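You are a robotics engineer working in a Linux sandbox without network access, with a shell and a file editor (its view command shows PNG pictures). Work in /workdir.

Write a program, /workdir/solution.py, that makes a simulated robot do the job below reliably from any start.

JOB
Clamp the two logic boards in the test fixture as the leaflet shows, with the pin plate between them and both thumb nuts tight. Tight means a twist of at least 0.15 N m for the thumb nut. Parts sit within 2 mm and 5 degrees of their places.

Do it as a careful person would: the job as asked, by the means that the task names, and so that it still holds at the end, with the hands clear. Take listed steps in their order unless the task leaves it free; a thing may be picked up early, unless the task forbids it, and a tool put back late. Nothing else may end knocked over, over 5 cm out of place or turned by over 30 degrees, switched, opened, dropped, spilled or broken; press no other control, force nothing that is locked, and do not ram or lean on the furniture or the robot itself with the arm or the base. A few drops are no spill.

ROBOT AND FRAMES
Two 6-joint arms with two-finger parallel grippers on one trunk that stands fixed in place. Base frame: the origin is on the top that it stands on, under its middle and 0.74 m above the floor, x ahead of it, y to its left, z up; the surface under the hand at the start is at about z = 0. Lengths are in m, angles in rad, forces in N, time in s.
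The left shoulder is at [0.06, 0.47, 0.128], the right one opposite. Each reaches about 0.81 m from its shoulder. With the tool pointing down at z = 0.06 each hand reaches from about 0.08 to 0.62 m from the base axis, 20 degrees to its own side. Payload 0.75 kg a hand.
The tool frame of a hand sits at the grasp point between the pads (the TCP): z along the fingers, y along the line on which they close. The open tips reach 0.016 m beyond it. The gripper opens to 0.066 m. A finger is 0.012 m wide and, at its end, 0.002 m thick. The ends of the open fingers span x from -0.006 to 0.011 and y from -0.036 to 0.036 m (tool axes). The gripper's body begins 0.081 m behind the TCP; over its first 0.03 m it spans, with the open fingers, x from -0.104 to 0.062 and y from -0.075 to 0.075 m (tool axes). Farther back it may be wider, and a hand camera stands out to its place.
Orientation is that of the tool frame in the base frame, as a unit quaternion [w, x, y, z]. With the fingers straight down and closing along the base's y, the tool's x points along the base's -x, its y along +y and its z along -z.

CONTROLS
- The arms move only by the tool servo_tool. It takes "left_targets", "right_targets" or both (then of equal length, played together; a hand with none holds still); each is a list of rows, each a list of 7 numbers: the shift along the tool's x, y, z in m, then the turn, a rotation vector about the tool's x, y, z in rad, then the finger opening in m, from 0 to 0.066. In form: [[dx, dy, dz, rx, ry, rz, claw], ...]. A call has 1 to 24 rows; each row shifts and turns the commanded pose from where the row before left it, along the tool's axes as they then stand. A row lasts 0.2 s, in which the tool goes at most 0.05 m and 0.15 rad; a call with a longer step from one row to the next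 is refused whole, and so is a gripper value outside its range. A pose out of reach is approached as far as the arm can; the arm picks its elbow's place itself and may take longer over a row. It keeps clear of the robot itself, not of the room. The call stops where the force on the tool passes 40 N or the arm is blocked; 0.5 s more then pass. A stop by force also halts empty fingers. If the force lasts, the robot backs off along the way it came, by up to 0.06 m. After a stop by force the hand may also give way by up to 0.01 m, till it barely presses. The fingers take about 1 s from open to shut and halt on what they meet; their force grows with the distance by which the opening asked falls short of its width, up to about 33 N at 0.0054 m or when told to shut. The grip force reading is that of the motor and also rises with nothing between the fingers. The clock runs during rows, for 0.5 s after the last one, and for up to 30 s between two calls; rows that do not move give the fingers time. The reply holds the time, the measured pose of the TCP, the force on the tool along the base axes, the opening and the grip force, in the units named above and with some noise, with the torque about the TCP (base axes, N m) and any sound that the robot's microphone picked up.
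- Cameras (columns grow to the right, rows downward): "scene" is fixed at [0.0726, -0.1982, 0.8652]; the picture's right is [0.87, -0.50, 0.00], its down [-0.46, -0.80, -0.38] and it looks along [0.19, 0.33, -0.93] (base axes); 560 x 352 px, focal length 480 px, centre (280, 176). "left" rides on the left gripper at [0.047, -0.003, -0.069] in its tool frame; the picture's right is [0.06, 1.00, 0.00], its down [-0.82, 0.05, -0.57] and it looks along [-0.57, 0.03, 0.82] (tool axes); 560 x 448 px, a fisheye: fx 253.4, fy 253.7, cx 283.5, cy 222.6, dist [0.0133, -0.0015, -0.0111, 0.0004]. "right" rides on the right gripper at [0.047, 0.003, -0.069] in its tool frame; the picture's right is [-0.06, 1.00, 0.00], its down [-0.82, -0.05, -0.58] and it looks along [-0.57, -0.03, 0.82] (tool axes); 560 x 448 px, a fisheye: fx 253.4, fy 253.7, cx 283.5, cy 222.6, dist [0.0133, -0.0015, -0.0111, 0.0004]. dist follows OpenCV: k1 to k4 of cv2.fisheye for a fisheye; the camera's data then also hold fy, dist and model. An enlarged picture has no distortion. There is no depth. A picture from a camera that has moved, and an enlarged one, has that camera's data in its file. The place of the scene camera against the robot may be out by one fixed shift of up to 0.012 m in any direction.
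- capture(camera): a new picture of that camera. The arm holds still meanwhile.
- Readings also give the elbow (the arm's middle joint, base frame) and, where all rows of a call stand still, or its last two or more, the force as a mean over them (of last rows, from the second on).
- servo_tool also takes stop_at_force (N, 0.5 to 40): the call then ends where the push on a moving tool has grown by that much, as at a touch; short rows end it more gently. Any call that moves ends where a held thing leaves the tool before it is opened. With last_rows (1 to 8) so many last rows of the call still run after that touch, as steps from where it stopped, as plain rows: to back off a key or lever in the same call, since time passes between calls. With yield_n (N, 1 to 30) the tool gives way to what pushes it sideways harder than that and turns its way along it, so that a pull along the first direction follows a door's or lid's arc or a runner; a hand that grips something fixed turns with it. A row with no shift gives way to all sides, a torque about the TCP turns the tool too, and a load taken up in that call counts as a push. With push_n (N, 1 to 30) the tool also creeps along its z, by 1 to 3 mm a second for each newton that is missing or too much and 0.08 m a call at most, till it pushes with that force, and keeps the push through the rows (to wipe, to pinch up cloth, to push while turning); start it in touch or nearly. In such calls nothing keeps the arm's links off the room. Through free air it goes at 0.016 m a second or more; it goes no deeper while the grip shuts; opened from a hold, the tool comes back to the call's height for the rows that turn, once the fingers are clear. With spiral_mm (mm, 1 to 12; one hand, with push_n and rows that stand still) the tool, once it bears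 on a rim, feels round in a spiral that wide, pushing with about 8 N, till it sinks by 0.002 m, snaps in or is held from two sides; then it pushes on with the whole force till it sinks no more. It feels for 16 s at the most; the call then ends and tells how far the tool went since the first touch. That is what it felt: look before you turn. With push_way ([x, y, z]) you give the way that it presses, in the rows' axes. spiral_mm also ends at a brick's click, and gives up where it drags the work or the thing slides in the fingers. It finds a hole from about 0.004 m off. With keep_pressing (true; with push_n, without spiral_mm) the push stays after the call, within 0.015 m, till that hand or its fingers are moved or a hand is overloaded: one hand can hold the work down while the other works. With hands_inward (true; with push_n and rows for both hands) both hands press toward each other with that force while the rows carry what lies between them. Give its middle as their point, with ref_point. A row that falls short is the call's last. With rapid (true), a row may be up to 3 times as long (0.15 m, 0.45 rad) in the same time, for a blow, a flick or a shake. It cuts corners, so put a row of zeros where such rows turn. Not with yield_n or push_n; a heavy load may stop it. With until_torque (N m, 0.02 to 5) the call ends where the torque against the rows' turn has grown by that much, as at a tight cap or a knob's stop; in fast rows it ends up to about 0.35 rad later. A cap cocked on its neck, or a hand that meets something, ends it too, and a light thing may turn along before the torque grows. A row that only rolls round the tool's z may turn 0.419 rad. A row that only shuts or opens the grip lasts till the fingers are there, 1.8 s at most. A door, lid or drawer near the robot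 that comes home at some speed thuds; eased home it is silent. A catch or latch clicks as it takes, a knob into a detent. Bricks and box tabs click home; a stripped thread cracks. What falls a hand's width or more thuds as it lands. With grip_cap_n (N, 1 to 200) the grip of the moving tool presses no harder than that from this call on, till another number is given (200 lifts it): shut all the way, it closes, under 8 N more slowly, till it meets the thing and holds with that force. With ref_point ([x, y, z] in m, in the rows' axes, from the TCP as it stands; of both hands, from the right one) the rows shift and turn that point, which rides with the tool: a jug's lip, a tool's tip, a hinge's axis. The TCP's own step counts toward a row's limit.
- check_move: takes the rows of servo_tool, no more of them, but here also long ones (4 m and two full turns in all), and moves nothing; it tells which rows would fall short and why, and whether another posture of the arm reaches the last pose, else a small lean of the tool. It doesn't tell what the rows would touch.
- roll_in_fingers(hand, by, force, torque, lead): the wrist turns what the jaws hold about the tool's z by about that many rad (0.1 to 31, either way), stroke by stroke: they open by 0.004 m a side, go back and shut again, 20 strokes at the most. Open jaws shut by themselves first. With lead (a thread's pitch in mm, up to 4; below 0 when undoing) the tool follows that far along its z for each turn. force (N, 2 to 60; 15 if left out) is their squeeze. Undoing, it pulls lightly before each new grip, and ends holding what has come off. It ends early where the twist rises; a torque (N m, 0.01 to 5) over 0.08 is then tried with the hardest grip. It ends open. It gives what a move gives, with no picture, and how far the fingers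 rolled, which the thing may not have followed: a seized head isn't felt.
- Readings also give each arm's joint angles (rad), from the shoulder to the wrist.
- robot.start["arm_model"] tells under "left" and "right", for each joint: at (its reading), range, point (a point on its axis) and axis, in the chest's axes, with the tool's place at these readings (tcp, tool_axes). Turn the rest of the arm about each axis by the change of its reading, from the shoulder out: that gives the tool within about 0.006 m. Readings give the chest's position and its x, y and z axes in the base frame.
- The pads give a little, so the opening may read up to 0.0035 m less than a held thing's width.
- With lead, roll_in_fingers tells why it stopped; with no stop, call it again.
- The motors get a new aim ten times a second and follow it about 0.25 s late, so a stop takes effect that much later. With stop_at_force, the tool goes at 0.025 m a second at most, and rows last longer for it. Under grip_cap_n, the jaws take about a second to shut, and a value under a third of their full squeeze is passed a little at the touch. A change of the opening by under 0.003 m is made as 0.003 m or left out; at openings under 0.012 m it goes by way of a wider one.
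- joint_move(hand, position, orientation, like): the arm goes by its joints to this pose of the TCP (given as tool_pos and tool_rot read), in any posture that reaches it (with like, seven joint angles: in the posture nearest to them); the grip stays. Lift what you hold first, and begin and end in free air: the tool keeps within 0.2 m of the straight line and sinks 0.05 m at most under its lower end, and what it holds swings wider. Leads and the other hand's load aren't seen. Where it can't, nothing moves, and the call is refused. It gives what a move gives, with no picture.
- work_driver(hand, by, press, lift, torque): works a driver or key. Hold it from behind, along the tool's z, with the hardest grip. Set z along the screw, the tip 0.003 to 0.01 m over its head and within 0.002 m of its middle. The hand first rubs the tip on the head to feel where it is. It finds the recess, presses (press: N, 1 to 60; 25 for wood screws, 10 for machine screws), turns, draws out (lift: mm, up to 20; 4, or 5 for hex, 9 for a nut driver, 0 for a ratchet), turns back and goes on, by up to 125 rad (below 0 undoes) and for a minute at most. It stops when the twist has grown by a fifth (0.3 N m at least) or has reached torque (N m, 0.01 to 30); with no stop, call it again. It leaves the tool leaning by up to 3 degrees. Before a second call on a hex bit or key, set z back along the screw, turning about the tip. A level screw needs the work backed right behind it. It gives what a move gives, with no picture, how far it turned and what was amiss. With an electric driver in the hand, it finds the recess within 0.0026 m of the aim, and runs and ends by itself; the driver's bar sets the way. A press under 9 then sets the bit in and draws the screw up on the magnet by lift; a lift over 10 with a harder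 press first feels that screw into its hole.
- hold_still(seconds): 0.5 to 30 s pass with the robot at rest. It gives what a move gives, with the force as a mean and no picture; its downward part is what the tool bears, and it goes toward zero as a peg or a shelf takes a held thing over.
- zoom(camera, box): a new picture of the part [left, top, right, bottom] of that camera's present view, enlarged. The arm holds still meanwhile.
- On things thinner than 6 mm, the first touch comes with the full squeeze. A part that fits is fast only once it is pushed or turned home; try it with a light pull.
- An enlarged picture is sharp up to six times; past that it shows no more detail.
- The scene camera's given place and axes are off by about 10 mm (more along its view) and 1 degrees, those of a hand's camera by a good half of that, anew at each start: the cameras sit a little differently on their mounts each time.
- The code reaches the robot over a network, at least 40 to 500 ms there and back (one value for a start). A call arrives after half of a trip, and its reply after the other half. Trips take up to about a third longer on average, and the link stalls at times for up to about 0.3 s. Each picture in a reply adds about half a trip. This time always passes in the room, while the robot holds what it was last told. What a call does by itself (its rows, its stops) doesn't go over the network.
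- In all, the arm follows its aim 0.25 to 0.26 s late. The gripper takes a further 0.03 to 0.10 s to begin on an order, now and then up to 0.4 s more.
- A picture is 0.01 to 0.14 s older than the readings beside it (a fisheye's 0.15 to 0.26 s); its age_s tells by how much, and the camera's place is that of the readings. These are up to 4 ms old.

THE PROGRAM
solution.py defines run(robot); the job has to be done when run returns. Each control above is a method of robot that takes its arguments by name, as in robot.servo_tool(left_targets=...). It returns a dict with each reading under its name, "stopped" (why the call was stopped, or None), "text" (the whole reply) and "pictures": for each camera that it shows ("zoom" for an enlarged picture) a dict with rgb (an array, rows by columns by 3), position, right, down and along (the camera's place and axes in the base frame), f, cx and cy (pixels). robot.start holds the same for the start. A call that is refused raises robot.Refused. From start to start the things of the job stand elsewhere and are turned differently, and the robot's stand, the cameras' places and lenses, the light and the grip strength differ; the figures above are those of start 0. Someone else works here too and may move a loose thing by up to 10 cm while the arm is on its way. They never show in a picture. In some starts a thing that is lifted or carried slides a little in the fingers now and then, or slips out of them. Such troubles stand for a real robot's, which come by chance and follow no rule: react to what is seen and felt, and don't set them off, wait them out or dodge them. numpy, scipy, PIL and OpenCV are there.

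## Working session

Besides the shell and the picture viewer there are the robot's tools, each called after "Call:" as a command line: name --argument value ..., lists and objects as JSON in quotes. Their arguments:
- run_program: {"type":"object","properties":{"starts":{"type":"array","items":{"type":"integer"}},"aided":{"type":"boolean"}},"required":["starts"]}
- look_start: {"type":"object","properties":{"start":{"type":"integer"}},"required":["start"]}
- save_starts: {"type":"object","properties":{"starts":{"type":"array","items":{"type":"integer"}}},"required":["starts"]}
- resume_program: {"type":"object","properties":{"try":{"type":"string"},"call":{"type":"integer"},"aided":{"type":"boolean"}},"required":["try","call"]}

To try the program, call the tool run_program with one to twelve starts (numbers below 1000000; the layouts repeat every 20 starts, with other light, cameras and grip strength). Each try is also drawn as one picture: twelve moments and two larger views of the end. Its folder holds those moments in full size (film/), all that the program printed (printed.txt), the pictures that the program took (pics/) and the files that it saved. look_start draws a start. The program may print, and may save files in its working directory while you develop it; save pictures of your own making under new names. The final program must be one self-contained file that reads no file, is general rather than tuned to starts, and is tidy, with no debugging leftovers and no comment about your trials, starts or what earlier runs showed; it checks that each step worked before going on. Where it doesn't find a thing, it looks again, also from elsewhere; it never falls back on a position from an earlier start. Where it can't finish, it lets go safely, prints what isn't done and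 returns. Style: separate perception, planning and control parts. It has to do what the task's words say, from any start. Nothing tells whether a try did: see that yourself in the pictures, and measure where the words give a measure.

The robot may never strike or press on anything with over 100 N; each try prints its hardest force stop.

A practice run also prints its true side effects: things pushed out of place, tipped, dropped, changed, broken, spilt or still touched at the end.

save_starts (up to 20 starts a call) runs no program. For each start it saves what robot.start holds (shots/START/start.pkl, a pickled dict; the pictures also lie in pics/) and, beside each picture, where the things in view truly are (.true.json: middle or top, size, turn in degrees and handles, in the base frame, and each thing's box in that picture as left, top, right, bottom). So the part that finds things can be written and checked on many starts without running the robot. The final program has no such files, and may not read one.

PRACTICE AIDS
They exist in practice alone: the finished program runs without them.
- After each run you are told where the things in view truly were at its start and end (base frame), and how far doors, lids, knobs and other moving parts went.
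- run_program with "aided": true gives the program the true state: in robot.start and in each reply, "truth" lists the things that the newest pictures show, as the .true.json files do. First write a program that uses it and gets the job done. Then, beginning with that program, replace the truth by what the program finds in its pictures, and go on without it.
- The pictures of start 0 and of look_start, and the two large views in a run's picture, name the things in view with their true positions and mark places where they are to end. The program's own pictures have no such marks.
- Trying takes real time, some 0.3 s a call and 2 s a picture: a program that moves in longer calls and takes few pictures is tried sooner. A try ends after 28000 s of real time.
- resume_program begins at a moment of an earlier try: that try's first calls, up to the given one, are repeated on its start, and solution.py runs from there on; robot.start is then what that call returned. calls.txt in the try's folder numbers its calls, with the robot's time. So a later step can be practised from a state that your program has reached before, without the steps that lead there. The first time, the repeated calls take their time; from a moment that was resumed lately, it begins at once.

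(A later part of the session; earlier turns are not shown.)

```bash
cd /workdir && wc -l src/*.py && cat src/00_head.py src/30_control.py
```

```text
   89 src/00_head.py
  522 src/10_perception.py
  196 src/20_planning.py
  206 src/30_control.py
  161 src/35_bench.py
  219 src/40_job.py
 1393 total
"""Clamps two logic boards and the pin plate in the test fixture and tightens both thumb nuts.

The file has five parts: geometry, perception, planning, control and the job itself.
Poses are 4 x 4 matrices. A thing's own frame lies in the middle of its underside, x along
its length (ports at -x) and z up. Lengths are in m unless multiplied by MM.
"""
from dataclasses import dataclass
from itertools import product

import cv2
import numpy as np
from scipy.spatial.transform import Rotation

MM = 1e-3
DEG = np.pi / 180


# ======================================================================================
# Geometry
# ======================================================================================

def rotation(vector):
    return Rotation.from_rotvec(vector).as_matrix()


def rotation_vector(matrix):
    return Rotation.from_matrix(matrix).as_rotvec()


def pose(turn=np.eye(3), place=(0, 0, 0)):
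    result = np.eye(4)
    result[:3, :3], result[:3, 3] = turn, place
    return result


def flat(x=0.0, y=0.0, z=0.0, yaw=0.0):
    """A level pose."""
    return pose(rotation([0, 0, yaw]), (x, y, z))


def inverse(frame):
    return pose(frame[:3, :3].T, -frame[:3, :3].T @ frame[:3, 3])


def transform(frame, points):
    return np.asarray(points) @ frame[:3, :3].T + frame[:3, 3]


def nudge(step):
    """The pose made of a shift and a rotation vector."""
    return pose(rotation(step[3:]), step[:3])


def difference(start, end):
    """The shift and rotation vector that lead from one pose to another, in the first one's axes."""
    change = inverse(start) @ end
    return np.r_[change[:3, 3], rotation_vector(change[:3, :3])]


def yaw_of(frame):
    return np.arctan2(frame[1, 0], frame[0, 0])


def tilt_of(frame):
    return np.arccos(np.clip(frame[2, 2], -1, 1))


def levelled(frame):
    return flat(*frame[:3, 3], yaw_of(frame))


def raised(frame, height):
    return flat(z=height) @ frame


def tilted(frame, degrees, pivot):
    """A pose turned about its own x and y, round a point on its z."""
    return frame @ flat(z=pivot) @ pose(rotation(np.r_[degrees, 0] * DEG)) @ flat(z=-pivot)


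def apart(one, other):
    """The level distance between two poses."""
    return np.linalg.norm(one[:2, 3] - other[:2, 3])


def wrap(angle, period=2 * np.pi):
    return (angle + period / 2) % period - period / 2


# ======================================================================================
# Control: one arm with its gripper and its camera
# ======================================================================================

FULL_OPENING = 0.066
MAX_ROWS = 24


class Arm:
    """Moves an arm by its readings, making up for the sag and the friction of its joints.

    A joint only follows once its aim trails or leads by some slack (the two rows below).
    The slack grows with the load, and is refined from where each free move ends.
    """
    SLACK = np.array([(-2.2, 0, -2.5, -2.5, -3, -3.5), (2.2, -3, -2, 2.5, 3, 3.5)]) * 1e-3
    SLACK_PER_REACH = np.array([(0, -63, -33, 0, 0, 0), (0, 0, 0, 0, 0, 0)]) * 1e-3
    STICKING = np.array([0.8, 2.0, 1.5, 1.5, 1.5, 2.0]) * 1e-3

    def __init__(self, robot, side):
        self.robot, self.side = robot, side
        self.chain = Chain(robot.start, side)
        self.slack = self.SLACK.copy()
        self.opening = FULL_OPENING
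        self.sinking_force = 0.0        # the upward force reading while sinking through free air
        self._read(robot.start)
        self.command, self.command_known = self.reading, False

    def _call(self, control, **arguments):
        try:
            return getattr(self.robot, control)(**arguments)
        except self.robot.Refused as refusal:
            raise Trouble(f'{control} was refused: {refusal}') from refusal

    def _read(self, reply):
        w, x, y, z = reply[self.side + '_tool_rot']
        self.reading = pose(Rotation.from_quat([x, y, z, w]).as_matrix(), reply[self.side + '_tool_pos'])
        angles = np.array(reply[self.side + '_joint angles'])[self.chain.used]
        joints = self.chain.follow(self.reading, angles)
        self.joints = angles if joints is None else joints
        self.width = reply[self.side + '_grip_width']
        self.force = np.array(reply[self.side + '_ft_force'])
        self.twist = -self.reading[:3, 2] @ reply[self.side + '_moment']

    @property
    def wrist(self):
        """How far the last joint is rolled about the tool's z."""
        return self.joints[5] * np.sign(self.chain.axes[5] @ self.chain.tool[:3, 2])

    @property
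    def pressing(self):
        """The force with which the tool bears on what is under it."""
        return self.force[2] - self.sinking_force

    def _aim(self, joints, ways=0.0):
        """The pose to command so that the joints come to these angles, each from its way (-1 to 1)."""
        reach = np.linalg.norm(self.chain.forward(joints)[0][:2, 3] - self.chain.shoulder[:2])
        trail, lead = self.slack + reach * self.SLACK_PER_REACH
        return self.chain.forward(joints + (lead + trail) / 2 + ways * np.maximum(lead - trail, 0) / 2)[0]

    def _send(self, rows, end, **options):
        """Plays rows that bring the commanded pose to `end`. Tells why they stopped, if they did."""
        reply = self._call('servo_tool', **{self.side + '_targets': [[*map(float, row), self.opening] for row in rows]},
                           **options)
        self._read(reply)
        self.command = end
        if reply['stopped']:
            self.command, self.command_known = self.reading, False
        return reply['stopped']

    def _play(self, aims):
        for first in range(0, len(aims), MAX_ROWS):
            batch = aims[first:first + MAX_ROWS]
            stop = self._send([difference(a, b) for a, b in zip([self.command] + batch, batch)], batch[-1])
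            if stop:
                raise Trouble(f'the {self.side} arm {stop}')

    def go(self, target, stride=25 * MM, free=True):
        """One straight move to a pose; `free` if nothing can be touched on the way."""
        steps = [self.joints] + self.chain.path(self.joints, target, stride)
        ways = np.clip((np.array(steps[1:]) - ([steps[0]] + steps[:-2])) / self.STICKING, -1, 1)
        sinks = target[2, 3] < self.reading[2, 3] - 5 * MM
        self._play([self._aim(joints, way) for joints, way in zip(steps, [ways[min(1, len(ways) - 1)], *ways])])
        if free:
            miss = np.clip(steps[-1] - self.joints, -0.012, 0.012)
            self.slack += 0.3 * miss * np.array([1 - ways[-1], 1 + ways[-1]]) / 2
            if sinks:
                self.sinking_force = self.force[2]

    def set_opening(self, opening):
        """Moves the fingers while the arm rests where it is."""
        self.opening = float(opening)
        self._play([self._aim(self.joints)] * 2)

    def roll(self, angle, step=0.41, **options):
        """Turns the wrist alone. Tells whether it got to the end."""
        count = int(abs(angle) / step) + 1
        rows = [(0, 0, 0, 0, 0, angle / count)] * count
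        stop = self._send(rows, self.command @ flat(yaw=angle), **options)
        if stop and 'torque' not in stop:
            raise Trouble(f'the {self.side} arm {stop}')
        return not stop

    def jump(self, target):
        """Goes to a pose by the joints, after which the commanded pose is known exactly."""
        joints = self.chain.solve(target)
        if joints is None:
            raise Trouble('a pose is out of reach')
        aim, like = self._aim(joints), np.zeros(7)
        like[self.chain.used] = joints
        x, y, z, w = Rotation.from_matrix(aim[:3, :3]).as_quat().tolist()
        reply = self._call('joint_move', hand=self.side, position=aim[:3, 3].tolist(), orientation=[w, x, y, z],
                           like=like.tolist())
        self._read(reply)
        self.command, self.command_known = (self.reading, False) if reply['stopped'] else (aim, True)


class Hand(Arm):
    """An arm with its camera, and its own map of where the fixture is.

    The tool truly leans a few degrees from its reading. The map's poses have that taken out.
    """

    def __init__(self, robot, side):
        super().__init__(robot, side)
        picture = robot.start['pictures'][side]
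        self.gain = colour_gain(picture['rgb'])
        self.lens = View(picture, self.gain)
        self.mount = inverse(self.lens.given) @ self.reading      # the tool in the camera's frame
        self.lean = np.eye(3)
        self.levelled_at = self.reading
        self.fixture = None
        self.lettering = None

    @property
    def tool(self):
        return pose(self.lean @ self.reading[:3, :3], self.reading[:3, 3])

    @property
    def camera(self):
        return self.tool @ inverse(self.mount)

    @property
    def ground(self):
        return 0.0 if self.fixture is None else self.fixture[2, 3]

    @property
    def lean_doubt(self):
        """How much the lean may have changed with the arm's posture since it was measured."""
        change = gap(self.levelled_at, self.reading)
        return (0.1 + 3 * np.linalg.norm(change[:3]) + 0.4 * np.linalg.norm(change[3:])) * DEG

    def as_read(self, tool):
        return pose(self.lean.T @ tool[:3, :3], tool[:3, 3])

    def own_side(self, place):
        """The tool pointing down at a place that is given for the left hand."""
        return upright(np.multiply(place, (1, np.sign(self.chain.shoulder[1]), 1)))

    def look(self, points=None):
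        """A picture, enlarged round these points of the map if there are any."""
        if points is None:
            picture = self._call('capture', camera=self.side)['pictures'][self.side]
        else:
            box = self.lens.box_round(transform(inverse(self.camera), points))
            picture = self._call('zoom', camera=self.side, box=box)['pictures']['zoom']
        view = View(picture, self.gain)
        hide_fingers(view, self.mount, self.width)
        return view

    def level_by(self, seen):
        """Takes the fixture, given in the camera's frame, as the measure of what is level."""
        up = (self.camera @ seen)[:3, 2]
        self.lean = rotation(np.cross(up, (0, 0, 1))) @ self.lean
        self.levelled_at = self.reading
        self.fixture = levelled(self.camera @ seen)

    def move(self, tool, **options):
        self.go(self.as_read(tool), **options)

    def lift(self, height):
        """Draws the tool straight up, from where it may touch something."""
        self.move(raised(self.tool, height), stride=8 * MM, free=False)

    def rise(self):
        """Goes straight up until it is over everything on the bench."""
        missing = self.ground + TRAVEL_HEIGHT - self.tool[2, 3]
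        if missing > 6 * MM:
            self.move(raised(self.tool, missing), stride=12 * MM)
        if not self.command_known:
            self.jump(self.reading)

    def travel(self, tool):
        """Goes to a pose over the top of everything on the bench."""
        self.rise()
        missing = self.ground + TRAVEL_HEIGHT - tool[2, 3]
        self.move(raised(tool, max(missing, 0)))
        if missing > 6 * MM:
            self.move(tool, stride=12 * MM)

    def settle(self, tool, sideways, upward, free=True):
        """Goes to a nearby pose and corrects until it is reached about this closely."""
        for _ in range(7):
            miss = gap(self.tool, tool)
            if np.hypot(*miss[:2]) < sideways and abs(miss[2]) < upward and np.abs(miss[3:]).max() < 0.6 * DEG:
                return
            self.move(raised(tool, -miss[2]) if abs(miss[2]) < upward / 2 else tool, stride=8 * MM, free=free)
```

```bash
cd /workdir && cat src/35_bench.py src/40_job.py
```

```text
# ======================================================================================
# The bench: looking for things and keeping track of them
# ======================================================================================

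BENCH = ((0.0, 0.58), (-0.44, 0.44))
VANTAGES = ((0.26, 0.10, 0.29), (0.33, 0.20, 0.22), (0.20, 0.02, 0.20), (0.36, 0.05, 0.20))
PARKING = (0.34, 0.33, 0.25)
FIXTURE_CORNERS = np.array([(x * 64 * MM, y * 38 * MM, DECK) for x, y in product((-1, 1), repeat=2)])
FINGER_SPACE = np.array(list(product((-20, 20), (-48, 48), (-20, 20)))) * MM
WANTED = {GREEN: 1, PLATE: 1, BLUE: 1, BAR: 1, NUT: 2}


class Bench:
    """What is known of the things. One hand at a time works over them; the other is parked."""

    def __init__(self, hands):
        self.hands = hands
        self.active = None
        self.loose = []         # things that lie about, in the map of the hand that saw them last
        self.placed = []        # things that are in place, in the fixture's frame

    def use(self, hand):
        if self.active not in (None, hand):
            self.active.travel(self.active.own_side(PARKING))
        self.active = hand

    def lying(self, part):
        return [thing for thing in self.loose if thing.part is part]

    def lacking(self, part):
        return WANTED[part] - sum(thing.part is part for thing in self.loose + self.placed)

    def vantages(self, hand):
        """Takes a hand from one overview to the next."""
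        self.use(hand)
        for place in VANTAGES:
            hand.opening = FULL_OPENING
            hand.travel(hand.own_side(place))
            yield hand.look()

    def survey(self, hand):
        """Finds where the hand's camera sits, the fixture and the loose parts."""
        for view in self.vantages(hand):
            fingers = find_tool(hand.look(transform(hand.tool, FINGER_SPACE)), hand.mount, hand.width)
            if fingers.holds():
                hand.mount = fingers.frame
                if self._find_fixture(hand, view):
                    self._note_parts(hand, view)
                    if self._study_fixture(hand):
                        return
        raise Trouble(f'the {hand.side} hand does not see the fixture')

    def search(self, part):
        """Looks round until at least one loose part of this kind is known."""
        for hand in sorted(self.hands, key=lambda hand: hand is not self.active):
            if not self.lying(part):
                for view in self.vantages(hand):
                    self._note_parts(hand, view)
                    if self.lying(part):
                        break
        if not self.lying(part):
            raise Trouble(f'the {part.name} is nowhere to be seen')

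    def search_fixture(self, hand):
        """Finds the fixture anew, and passes on to the other hand how it has moved."""
        before = hand.fixture
        if not any(self._find_fixture(hand, view) for view in self.vantages(hand)):
            raise Trouble('the fixture is nowhere to be seen')
        if apart(before, hand.fixture) > 12 * MM:
            for other in self.hands:
                if other is not hand:
                    other.fixture = other.fixture @ inverse(before) @ hand.fixture

    def _find_fixture(self, hand, view):
        """Finds the fixture in an overview, by its block or by the flat part that lies on top."""
        top = next((thing.part for thing in self.placed[::-1] if thing.part.turns), BLOCK)
        height = hand.ground + top.seat
        for patch in spot(view, inverse(hand.camera) @ flat(z=height), top, BENCH)[:4]:
            close = hand.look(transform(raised(patch, hand.ground), 1.2 * FIXTURE_CORNERS))
            guess = inverse(hand.camera) @ raised(patch, height)
            if top is BLOCK:
                fit = acquire_fixture(close, guess)
            else:
                fit = find_part(close, top, guess)
                if fit is None:
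                    continue
                frame = facing(top, hand.camera @ fit.frame, hand.fixture) @ flat(z=-top.seat)
                fit = self._track_fixture(hand, close, frame, 1 * DEG)
            if fit.holds(30):
                hand.level_by(fit.frame)
                return True
        return False

    def _study_fixture(self, hand):
        """Measures the bare fixture from where the hand will work, and learns its lettering."""
        over = hand.fixture @ flat(z=TRAVEL_HEIGHT - TIP_REACH + 4 * MM)
        hand.travel(min((over @ grip for grip, _, _ in ways_to_place(hand, GREEN, [flat()])),
                        key=lambda tool: strain(hand, [tool]) + tilt_of(tool @ POINTING_DOWN)))
        view = hand.look(transform(hand.fixture, FIXTURE_CORNERS))
        guess = inverse(hand.camera) @ hand.fixture
        for patch in spot(view, guess, BLOCK, ((-0.06, 0.06), (-0.05, 0.05))):
            fit = acquire_fixture(view, guess @ patch)
            if fit.holds():
                hand.level_by(fit.frame)
                hand.lettering = Lettering(view, fit.frame)
                return True
        return False

    def _track_fixture(self, hand, view, frame, tilt):
        guess = inverse(hand.camera) @ frame
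        for thing in self.placed:
            top = thing.frame[2, 3] + thing.part.size[2]
            view.hide(transform(guess @ thing.frame, hull(thing.part, 1 * MM)), top / MM)
        return track_fixture(view, hand.lettering, guess, [thing.part for thing in self.placed], tilt)

    def _note_parts(self, hand, view):
        height = hand.ground + 6 * MM
        for part in WANTED:
            for patch in spot(view, inverse(hand.camera) @ flat(z=height), part, BENCH)[:5]:
                guess = raised(patch, height)
                if self.lacking(part) and not self._is_known(hand, part, guess):
                    frame = self.identify(hand, part, guess)
                    if frame is not None and not self._is_known(hand, part, frame):
                        self.loose.append(Thing(part, frame))

    def _is_known(self, hand, part, frame):
        known = [thing.frame for thing in self.lying(part)]
        known += [hand.fixture @ thing.frame for thing in self.placed if thing.part is part]
        return any(apart(frame, other) < 22 * MM for other in known)

    def identify(self, hand, part, guess):
        """The pose of a part that lies at about this place, or None."""
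        view = hand.look(transform(guess, hull(part, 16 * MM)))
        fit = find_part(view, part, inverse(hand.camera) @ levelled(guess))
        if fit is None:
            return None
        frame = facing(part, hand.camera @ fit.frame, guess)
        return frame if -25 * MM < frame[2, 3] - hand.ground < 80 * MM and tilt_of(frame) < 45 * DEG else None

    def follow(self, hand, part, frame):
        """Measures a part whose pose is nearly known."""
        view = hand.look(transform(frame, hull(part, 8 * MM)))
        return hand.camera @ self._fit(hand, view, part, frame)

    def sight(self, hand, part, frame):
        """Measures a part that is on or over the fixture, and the fixture in the same picture."""
        view = hand.look(np.vstack([transform(hand.fixture, FIXTURE_CORNERS), transform(frame, hull(part, 4 * MM))]))
        seen = self._fit(hand, view, part, frame)
        view.hide(transform(seen, hull(part, 0.5 * MM)))
        fixture = self._track_fixture(hand, view, hand.fixture, hand.lean_doubt)
        if not fixture.holds(25):
            raise FixtureLost('lost sight of the fixture')
        hand.level_by(fixture.frame)
        return hand.camera @ seen

    @staticmethod
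    def _fit(hand, view, part, frame):
        fit = fit_part(view, part, [inverse(hand.camera) @ frame])
        if not fit.holds():
            raise Trouble(f'lost sight of the {part.name}')
        return fit.frame
# ======================================================================================
# The job
# ======================================================================================

ATTEMPTS = 7
TOUCH = 3.0             # N
RUN_DOWN_TWIST = 0.10   # N m; a nut that resists this much has met the bar
TIGHT_TWIST = 0.15      # N m
AIMED_TWIST = 0.25      # N m


class Job:
    def __init__(self, robot):
        self.hands = [Hand(robot, side) for side in ('right', 'left')]
        self.bench = Bench(self.hands)
        self.carried = None     # the thing in the fingers, at the pose where it was taken
        self.held = None        # its pose in the tool's frame
        self.to_do = [GREEN, PLATE, BLUE, BAR, NUT, NUT]

    def run(self):
        try:
            for hand in self.hands:
                hand.jump(hand.own_side(PARKING))
            for hand in self.hands:
                self.bench.survey(hand)
            while self.to_do:
                self.persist(self.to_do[0])
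                self.to_do.pop(0)
        except Trouble as trouble:
            print(f'Gave up: {trouble}. Not done:', ', '.join(part.name for part in self.to_do))
        else:
            print('Done: the boards are clamped and both thumb nuts are tight.')
        self.clear_hands()

    def persist(self, part):
        """Does one step of the leaflet, starting it afresh whenever something goes wrong."""
        fixture_lost = False
        for _ in range(ATTEMPTS):
            try:
                self.let_go()
                if fixture_lost:
                    self.bench.search_fixture(self.bench.active)
                    fixture_lost = False
                return self.mount_part(part) if part.turns else self.mount_nut()
            except Trouble as trouble:
                print(f'{part.name}: {trouble}')
                fixture_lost |= isinstance(trouble, FixtureLost)
        raise Trouble(f'the {part.name} would not go on')

    def clear_hands(self):
        for step in (self.let_go, lambda: self.bench.use(None)):
            try:
                step()
            except Trouble as trouble:
                print(f'While clearing the hands: {trouble}')

    def let_go(self):
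        """Puts back what is carried, or frees the fingers, and lifts the hand clear."""
        hand, thing = self.bench.active, self.carried
        if hand is None:
            return
        if thing is not None and self.grips(hand, thing.part):
            hand.travel(raised(thing.frame, 12 * MM) @ inverse(self.held))
            hand.move(raised(thing.frame, 0.5 * MM) @ inverse(self.held), stride=4 * MM, free=False)
            self.bench.loose.append(thing)
        self.carried = None
        if hand.opening == 0 and hand.width > 2 * MM:
            hand.set_opening(min(hand.width + 10 * MM, FULL_OPENING))
        hand.rise()

    # ----------------------------------------------------------------------------------
    # Taking and placing
    # ----------------------------------------------------------------------------------

    @staticmethod
    def grips(hand, part):
        return hand.opening == 0 and -3.5 * MM < hand.width - part.size[1] < 2 * MM

    def approach(self, part, places):
        """Brings a hand over a loose part, and gives a plan that suits how the part lies now."""
        for _ in range(6):
            self.bench.search(part)
            plan = choose_plan(self.hands, self.bench.lying(part), places, self.bench.loose)
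            hand, thing, expected = plan.hand, plan.thing, plan.thing.frame
            self.bench.use(hand)
            hand.opening = FULL_OPENING
            over = levelled(expected) @ plan.grip
            hand.travel(raised(over, max(hand.ground + TRAVEL_HEIGHT - over[2, 3], 40 * MM)))
            thing.frame = self.bench.identify(hand, part, expected)
            if thing.frame is None:
                self.bench.loose.remove(thing)
            elif apart(thing.frame, expected) < 20 * MM and np.linalg.norm(gap(expected, thing.frame)[3:]) < 15 * DEG:
                return plan
        raise Trouble('it does not stay where it was seen')

    def take(self, plan):
        hand, thing, part = plan.hand, plan.thing, plan.thing.part
        self.bench.loose.remove(thing)
        hand.opening = clear_opening(part)
        frame = thing.frame
        hand.settle(frame @ flat(z=part.size[2] + 8 * MM - part.grip_height) @ plan.grip, 2 * MM, 3 * MM)
        frame = self.bench.follow(hand, part, frame)
        hand.settle(frame @ flat(z=max(2 * MM - part.grip_height, 0)) @ plan.grip,
                    (1.2 if part.turns else 0.7) * MM, 1.2 * MM)
        if part.grip_height < 0:
            hand.move(frame @ plan.grip, stride=3 * MM, free=False)
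        hand.set_opening(0)
        if not self.grips(hand, part):
            raise Trouble('the fingers did not close on it')
        self.carried, self.held = Thing(part, frame), inverse(hand.tool) @ frame
        hand.lift(15 * MM)
        self.held = inverse(hand.tool) @ self.bench.follow(hand, part, hand.tool @ self.held)

    def thread_on(self, plan, lowest):
        """Brings the carried part over its pins or studs and down them, to about this height."""
        hand, part = plan.hand, plan.thing.part

        def tool_at(height):
            return hand.fixture @ raised(plan.goal, height) @ inverse(self.held)

        hand.travel(tool_at(part.guide_top + (16 if part.turns else 30) * MM))
        for _ in range(30):
            if not self.grips(hand, part):
                raise Trouble('it slipped out of the fingers')
            frame = self.bench.sight(hand, part, hand.tool @ self.held)
            self.held = inverse(hand.tool) @ frame
            relative = inverse(hand.fixture @ plan.goal) @ frame
            height, off = relative[2, 3], misplacement(part, relative)
            floor = max(lowest, part.ledge + 1.5 * MM + TIP_REACH - (tool_at(0)[2, 3] - hand.ground))
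            if height < floor + 1.2 * MM and off < 1.5 * MM:
                return
            if hand.pressing > TOUCH and height < part.guide_top + 3 * MM:
                hand.lift(2.5 * MM)
                hand.settle(tool_at(height + 2.5 * MM), 0.5 * MM, 1.5 * MM, free=height > part.guide_top - 1 * MM)
            elif height > part.guide_top + 8 * MM or (height > part.guide_top and off > 0.9 * MM):
                hand.settle(tool_at(part.guide_top + 3.5 * MM), 0.6 * MM, 1.5 * MM)
            else:
                step = height - 5 * MM if height < part.guide_top - 1 * MM else part.guide_top - 3.5 * MM
                hand.move(tool_at(max(step, floor - 0.5 * MM)), stride=3 * MM, free=False)
        raise Trouble('it does not go down its guides')

    def release(self, plan, frame):
        """Opens, draws back and checks that the part is on its seat."""
        hand, part = plan.hand, plan.thing.part
        self.carried = None
        hand.set_opening(clear_opening(part))
        hand.lift(25 * MM)
        hand.set_opening(FULL_OPENING)
        frame = self.bench.sight(hand, part, frame)
        if not is_seated(part, inverse(hand.fixture @ plan.goal) @ frame):
            self.bench.loose.append(Thing(part, frame))
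            raise Trouble('it is not on its seat')
        self.bench.placed.append(Thing(part, raised(plan.goal, part.seat)))

    def mount_part(self, part):
        plan = self.approach(part, [flat()])
        self.take(plan)
        self.thread_on(plan, part.seat + 0.5 * MM)
        self.release(plan, plan.hand.fixture @ raised(plan.goal, part.seat))

    # ----------------------------------------------------------------------------------
    # The thumb nuts
    # ----------------------------------------------------------------------------------

    def mount_nut(self):
        studs = [flat(x=side * STUD_X * MM) for side in (-1, 1)]
        free = [stud for stud in studs if not any(apart(stud, thing.frame) < 10 * MM for thing in self.bench.placed)]
        plan = self.approach(NUT, free)
        hand = plan.hand
        self.take(plan)
        self.thread_on(plan, STUD_TOP - 2.5 * MM)
        self.carried = None
        frame, drag = self.run_down(hand, hand.tool @ self.held)
        self.release(plan, self.tighten(hand, frame, drag))

    def regrip(self, hand, frame):
        """Opens, turns the wrist back and grips the nut again on the wrist's axis."""
        hand.set_opening(clear_opening(NUT) + 2 * MM)
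        hand.roll(-STROKE - hand.wrist)
        frame = self.bench.follow(hand, NUT, levelled(frame))
        hand.settle(flat(*frame[:3, 3], yaw_of(hand.tool)) @ grip_pose(NUT, 0), 0.9 * MM, 1.3 * MM)
        hand.set_opening(0)
        if not self.grips(hand, NUT):
            raise Trouble('the fingers did not close on it')
        return frame

    def run_down(self, hand, frame):
        """Turns the nut until it meets the bar. Gives its pose and the twist of the free wrist."""
        drags = [0.0]
        for _ in range(12):
            ran_free = hand.roll(STROKE - hand.wrist, step=0.22, until_torque=RUN_DOWN_TWIST)
            if ran_free:
                drags.append(hand.twist)
            frame = self.regrip(hand, frame)
            if not ran_free and frame[2, 3] - hand.ground < NUT.seat + 2 * MM:
                return frame, np.median(drags[1:] or drags)
        raise Trouble('it does not run down the stud')

    def tighten(self, hand, frame, drag):
        """Turns on in small steps, with a fresh grip whenever the fingers begin to slip."""
        peaks = []
        for _ in range(5):
            start, width, peak = hand.tool, hand.width, 0.0
            for _ in range(9):
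                hand.roll(0.08)
                peak = max(peak, hand.twist - drag)
                if peak > AIMED_TWIST or apart(start, hand.tool) > 1.5 * MM or hand.width < width - 1.5 * MM:
                    break
            peaks.append(peak)
            if sum(peak > AIMED_TWIST for peak in peaks) == 2:
                break
            frame = self.regrip(hand, frame)
        if sorted(peaks)[-2] < TIGHT_TWIST:
            raise Trouble('it does not come tight')
        return frame


def run(robot):
    Job(robot).run()
```

```bash
cd /workdir && cat src/20_planning.py
```

```text
# ======================================================================================
# Planning: kinematics, paths and grips
# ======================================================================================

class Trouble(Exception):
    """A step did not work out."""


class FixtureLost(Trouble):
    """The fixture is not where it was."""


def gap(start, end):
    """The shift and rotation vector that lead from one pose to another, in the base's axes."""
    return np.r_[end[:3, 3] - start[:3, 3], rotation_vector(end[:3, :3] @ start[:3, :3].T)]


def bearing(start, end):
    return np.arctan2(end[1] - start[1], end[0] - start[0])


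class Chain:
    """An arm's kinematics, from the model in robot.start."""

    def __init__(self, start, side):
        model = start['arm_model'][side]
        self.used = [i for i, axis in enumerate(model['axis']) if any(axis)]
        chest = pose(Rotation.from_matrix(np.transpose(start['chest axes'])).as_matrix(), start['chest position'])
        self.points = transform(chest, np.array(model['point'])[self.used])
        self.axes = np.array(model['axis'])[self.used] @ chest[:3, :3].T
        self.axes /= np.linalg.norm(self.axes, axis=1)[:, None]
        self.home = np.array(model['at'])[self.used]
        self.limits = np.array(model['range'])[self.used]
        self.tool = chest @ pose(Rotation.from_matrix(np.transpose(model['tool_axes'])).as_matrix(), model['tcp'])
        self.shoulder = self.points[1]

    def forward(self, joints):
        """The tool's pose and its Jacobian (base axes)."""
        frame, points, axes = np.eye(4), [], []
        turns = Rotation.from_rotvec(self.axes * (joints - self.home)[:, None]).as_matrix()
        for turn, point, axis in zip(turns, self.points, self.axes):
            points.append(transform(frame, point))
            axes.append(frame[:3, :3] @ axis)
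            frame = frame @ pose(turn, point - turn @ point)
        frame = frame @ self.tool
        return frame, np.hstack([np.cross(axes, frame[:3, 3] - np.array(points)), axes]).T

    def follow(self, target, joints):
        """The joint angles near the given ones that reach a pose, or None."""
        for _ in range(30):
            frame, jacobian = self.forward(joints)
            error = gap(frame, target)
            if np.abs(error).max() < 1e-5:
                return joints
            step = np.linalg.solve(jacobian.T @ jacobian + 1e-6 * np.eye(6), jacobian.T @ error)
            joints = joints + step * min(1, 0.4 / np.abs(step).max())
        return None

    def solve(self, target, margin=0.03):
        """The elbow-up joint angles that reach a pose and keep this far from their limits, or None."""
        seed = self.home.copy()
        swing = bearing(self.shoulder, target[:3, 3]) - bearing(self.shoulder, self.tool[:3, 3])
        seed[0] += wrap(swing) * self.axes[0, 2]
        seed[5] += wrap(yaw_of(target) - yaw_of(self.tool) - swing) * self.axes[5, 2]
        joints = self.follow(target, seed)
        if joints is None:
            return None
        joints[5] = wrap(joints[5])
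        inside = (joints > self.limits[:, 0] + margin) & (joints < self.limits[:, 1] - margin)
        return joints if inside.all() else None

    def path(self, joints, target, stride):
        """Joint angles, row by row, that take the tool along a straight line and ease in and out."""
        end = self.solve(target)
        if end is None:
            raise Trouble('a pose is out of reach')
        start = self.forward(joints)[0]
        shift = target[:3, 3] - start[:3, 3]
        turn = max(np.abs(end - joints).max(), abs(end[0] - joints[0]) + abs(end[5] - joints[5]))
        count = int(max(np.linalg.norm(shift) / stride, turn / 0.085)) + 1
        steps = []
        for time in np.arange(1, count + 1) / count:
            share = time * time * (3 - 2 * time)
            between = joints + share * (end - joints)
            steps.append(self.follow(pose(self.forward(between)[0][:3, :3], start[:3, 3] + share * shift), between))
            if steps[-1] is None:
                raise Trouble('a path leaves the reach of the arm')
        return steps

    def yaw_for_roll(self, place, roll):
        """The yaw that the tool has, pointing down at a place, with the wrist rolled this far."""
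        return bearing(self.shoulder, place) + np.pi - roll


POINTING_DOWN = pose(np.diag([1.0, -1.0, -1.0]))
TRAVEL_HEIGHT = 95 * MM     # of the TCP over the fixture's foot
STROKE = 2.6                # the wrist turns a nut from -STROKE to STROKE
FIXTURE_SIZE = (132 * MM, 80 * MM)
GRIPPER_BODY = [(x, y, -81 * MM) for x in (-104 * MM, 62 * MM) for y in (-75 * MM, 75 * MM)]


def upright(place, yaw=np.pi):
    """The tool pointing down at a place."""
    return flat(*place, yaw) @ POINTING_DOWN


def grip_pose(part, yaw, pitch=0.0):
    """The tool's pose in the frame of a part that it holds. A round part lies on the wrist's axis."""
    tip = (TIP_MIDDLE if part.turns else 0, 0, TIP_REACH)
    return (flat(z=part.grip_height, yaw=yaw) @ POINTING_DOWN
            @ pose(rotation([0, pitch, 0])) @ pose(place=np.negative(tip)))


def clear_opening(part):
    """The opening with which the fingers pass on both sides of a part."""
    return part.size[1] + 12 * MM


def strain(hand, tools):
    """How awkward these tool poses are for an arm; infinite if one is out of reach."""
    total = 0.0
    for tool in tools:
        joints = hand.chain.solve(hand.as_read(tool), margin=0.12)
        if joints is None:
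            return np.inf
        total += 0.1 / joints[2] + 0.02 * joints[5] ** 2
    return total / len(tools)


def crowding(tool, opening, fixture, things):
    """How near the fingers come to other things, and how far the gripper leaves the work area."""
    fingers = transform(tool, [(x, side * (opening / 2 + out), TIP_REACH) for side in (-1, 1)
                               for x, out in ((-7 * MM, 3 * MM), (12 * MM, 8 * MM))])
    room = np.inf
    for size, frame in [(FIXTURE_SIZE, fixture)] + [(thing.part.size[:2], thing.frame) for thing in things]:
        outside = np.abs(transform(inverse(frame), fingers)[:, :2]) - np.divide(size, 2)
        room = min(room, outside.max(1).min())
    overhang = np.linalg.norm(transform(tool, GRIPPER_BODY)[:, :2] - fixture[:2, 3], axis=1).max() - 0.18
    return np.clip(1 - room / (10 * MM), 0, 2) + 3 * max(overhang, 0)


@dataclass(eq=False)
class Thing:
    part: Part
    frame: np.ndarray


@dataclass
class Plan:
    hand: object
    thing: Thing
    grip: np.ndarray        # the tool in the part's frame
    goal: np.ndarray        # the part's place in the fixture's frame, at height 0


def ways_to_place(hand, part, places):
    """The grips and goals among which a hand can choose."""
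    for place in places:
        if part.turns:
            for yaw, pitch, turn in product((0, np.pi), (0, -8, 8, -16, 16), range(part.turns)):
                yield grip_pose(part, yaw, pitch * DEG), place @ flat(yaw=turn * np.pi), abs(pitch * DEG)
        else:
            at_stud = hand.chain.yaw_for_roll((hand.fixture @ place)[:3, 3], -STROKE) - yaw_of(hand.fixture)
            for yaw in np.arange(0, 360, 30) * DEG:
                yield grip_pose(part, yaw), place @ flat(yaw=at_stud - yaw), 0.0


def choose_plan(hands, choices, places, things):
    """The easiest way to bring one of these things to one of these places."""
    best, least = None, np.inf
    for hand, thing in product(hands, choices):
        part, others = thing.part, [other for other in things if other is not thing]
        for grip, goal, cost in ways_to_place(hand, part, places):
            cost += crowding(thing.frame @ grip, clear_opening(part), hand.fixture, others)
            if cost < least:
                tools = [thing.frame @ grip, hand.fixture @ raised(goal, part.seat) @ grip]
                tools += [raised(tool, hand.ground + TRAVEL_HEIGHT - tool[2, 3]) for tool in tools]
                cost += strain(hand, tools)
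            if cost < least:
                best, least = Plan(hand, thing, grip, goal), cost
    if best is None:
        raise Trouble(f'neither hand can bring the {choices[0].part.name} to its place')
    return best


def misplacement(part, relative):
    """How far the worse end of a part lies from its goal, sideways."""
    ends = np.array([(side * 0.4 * part.size[0] * bool(part.turns), 0, 0) for side in (-1, 1)])
    turn = wrap(yaw_of(relative), 2 * np.pi / max(part.turns, 1))
    return np.linalg.norm(transform(flat(*relative[:2, 3], 0, turn), ends) - ends, axis=1).max()


def is_seated(part, relative):
    """Whether a pose, given in the frame of the part's goal, is the part's seat."""
    return (misplacement(part, relative) < 1.8 * MM and abs(relative[2, 3] - part.seat) < 2 * MM
            and tilt_of(relative) < 3.5 * DEG)
```

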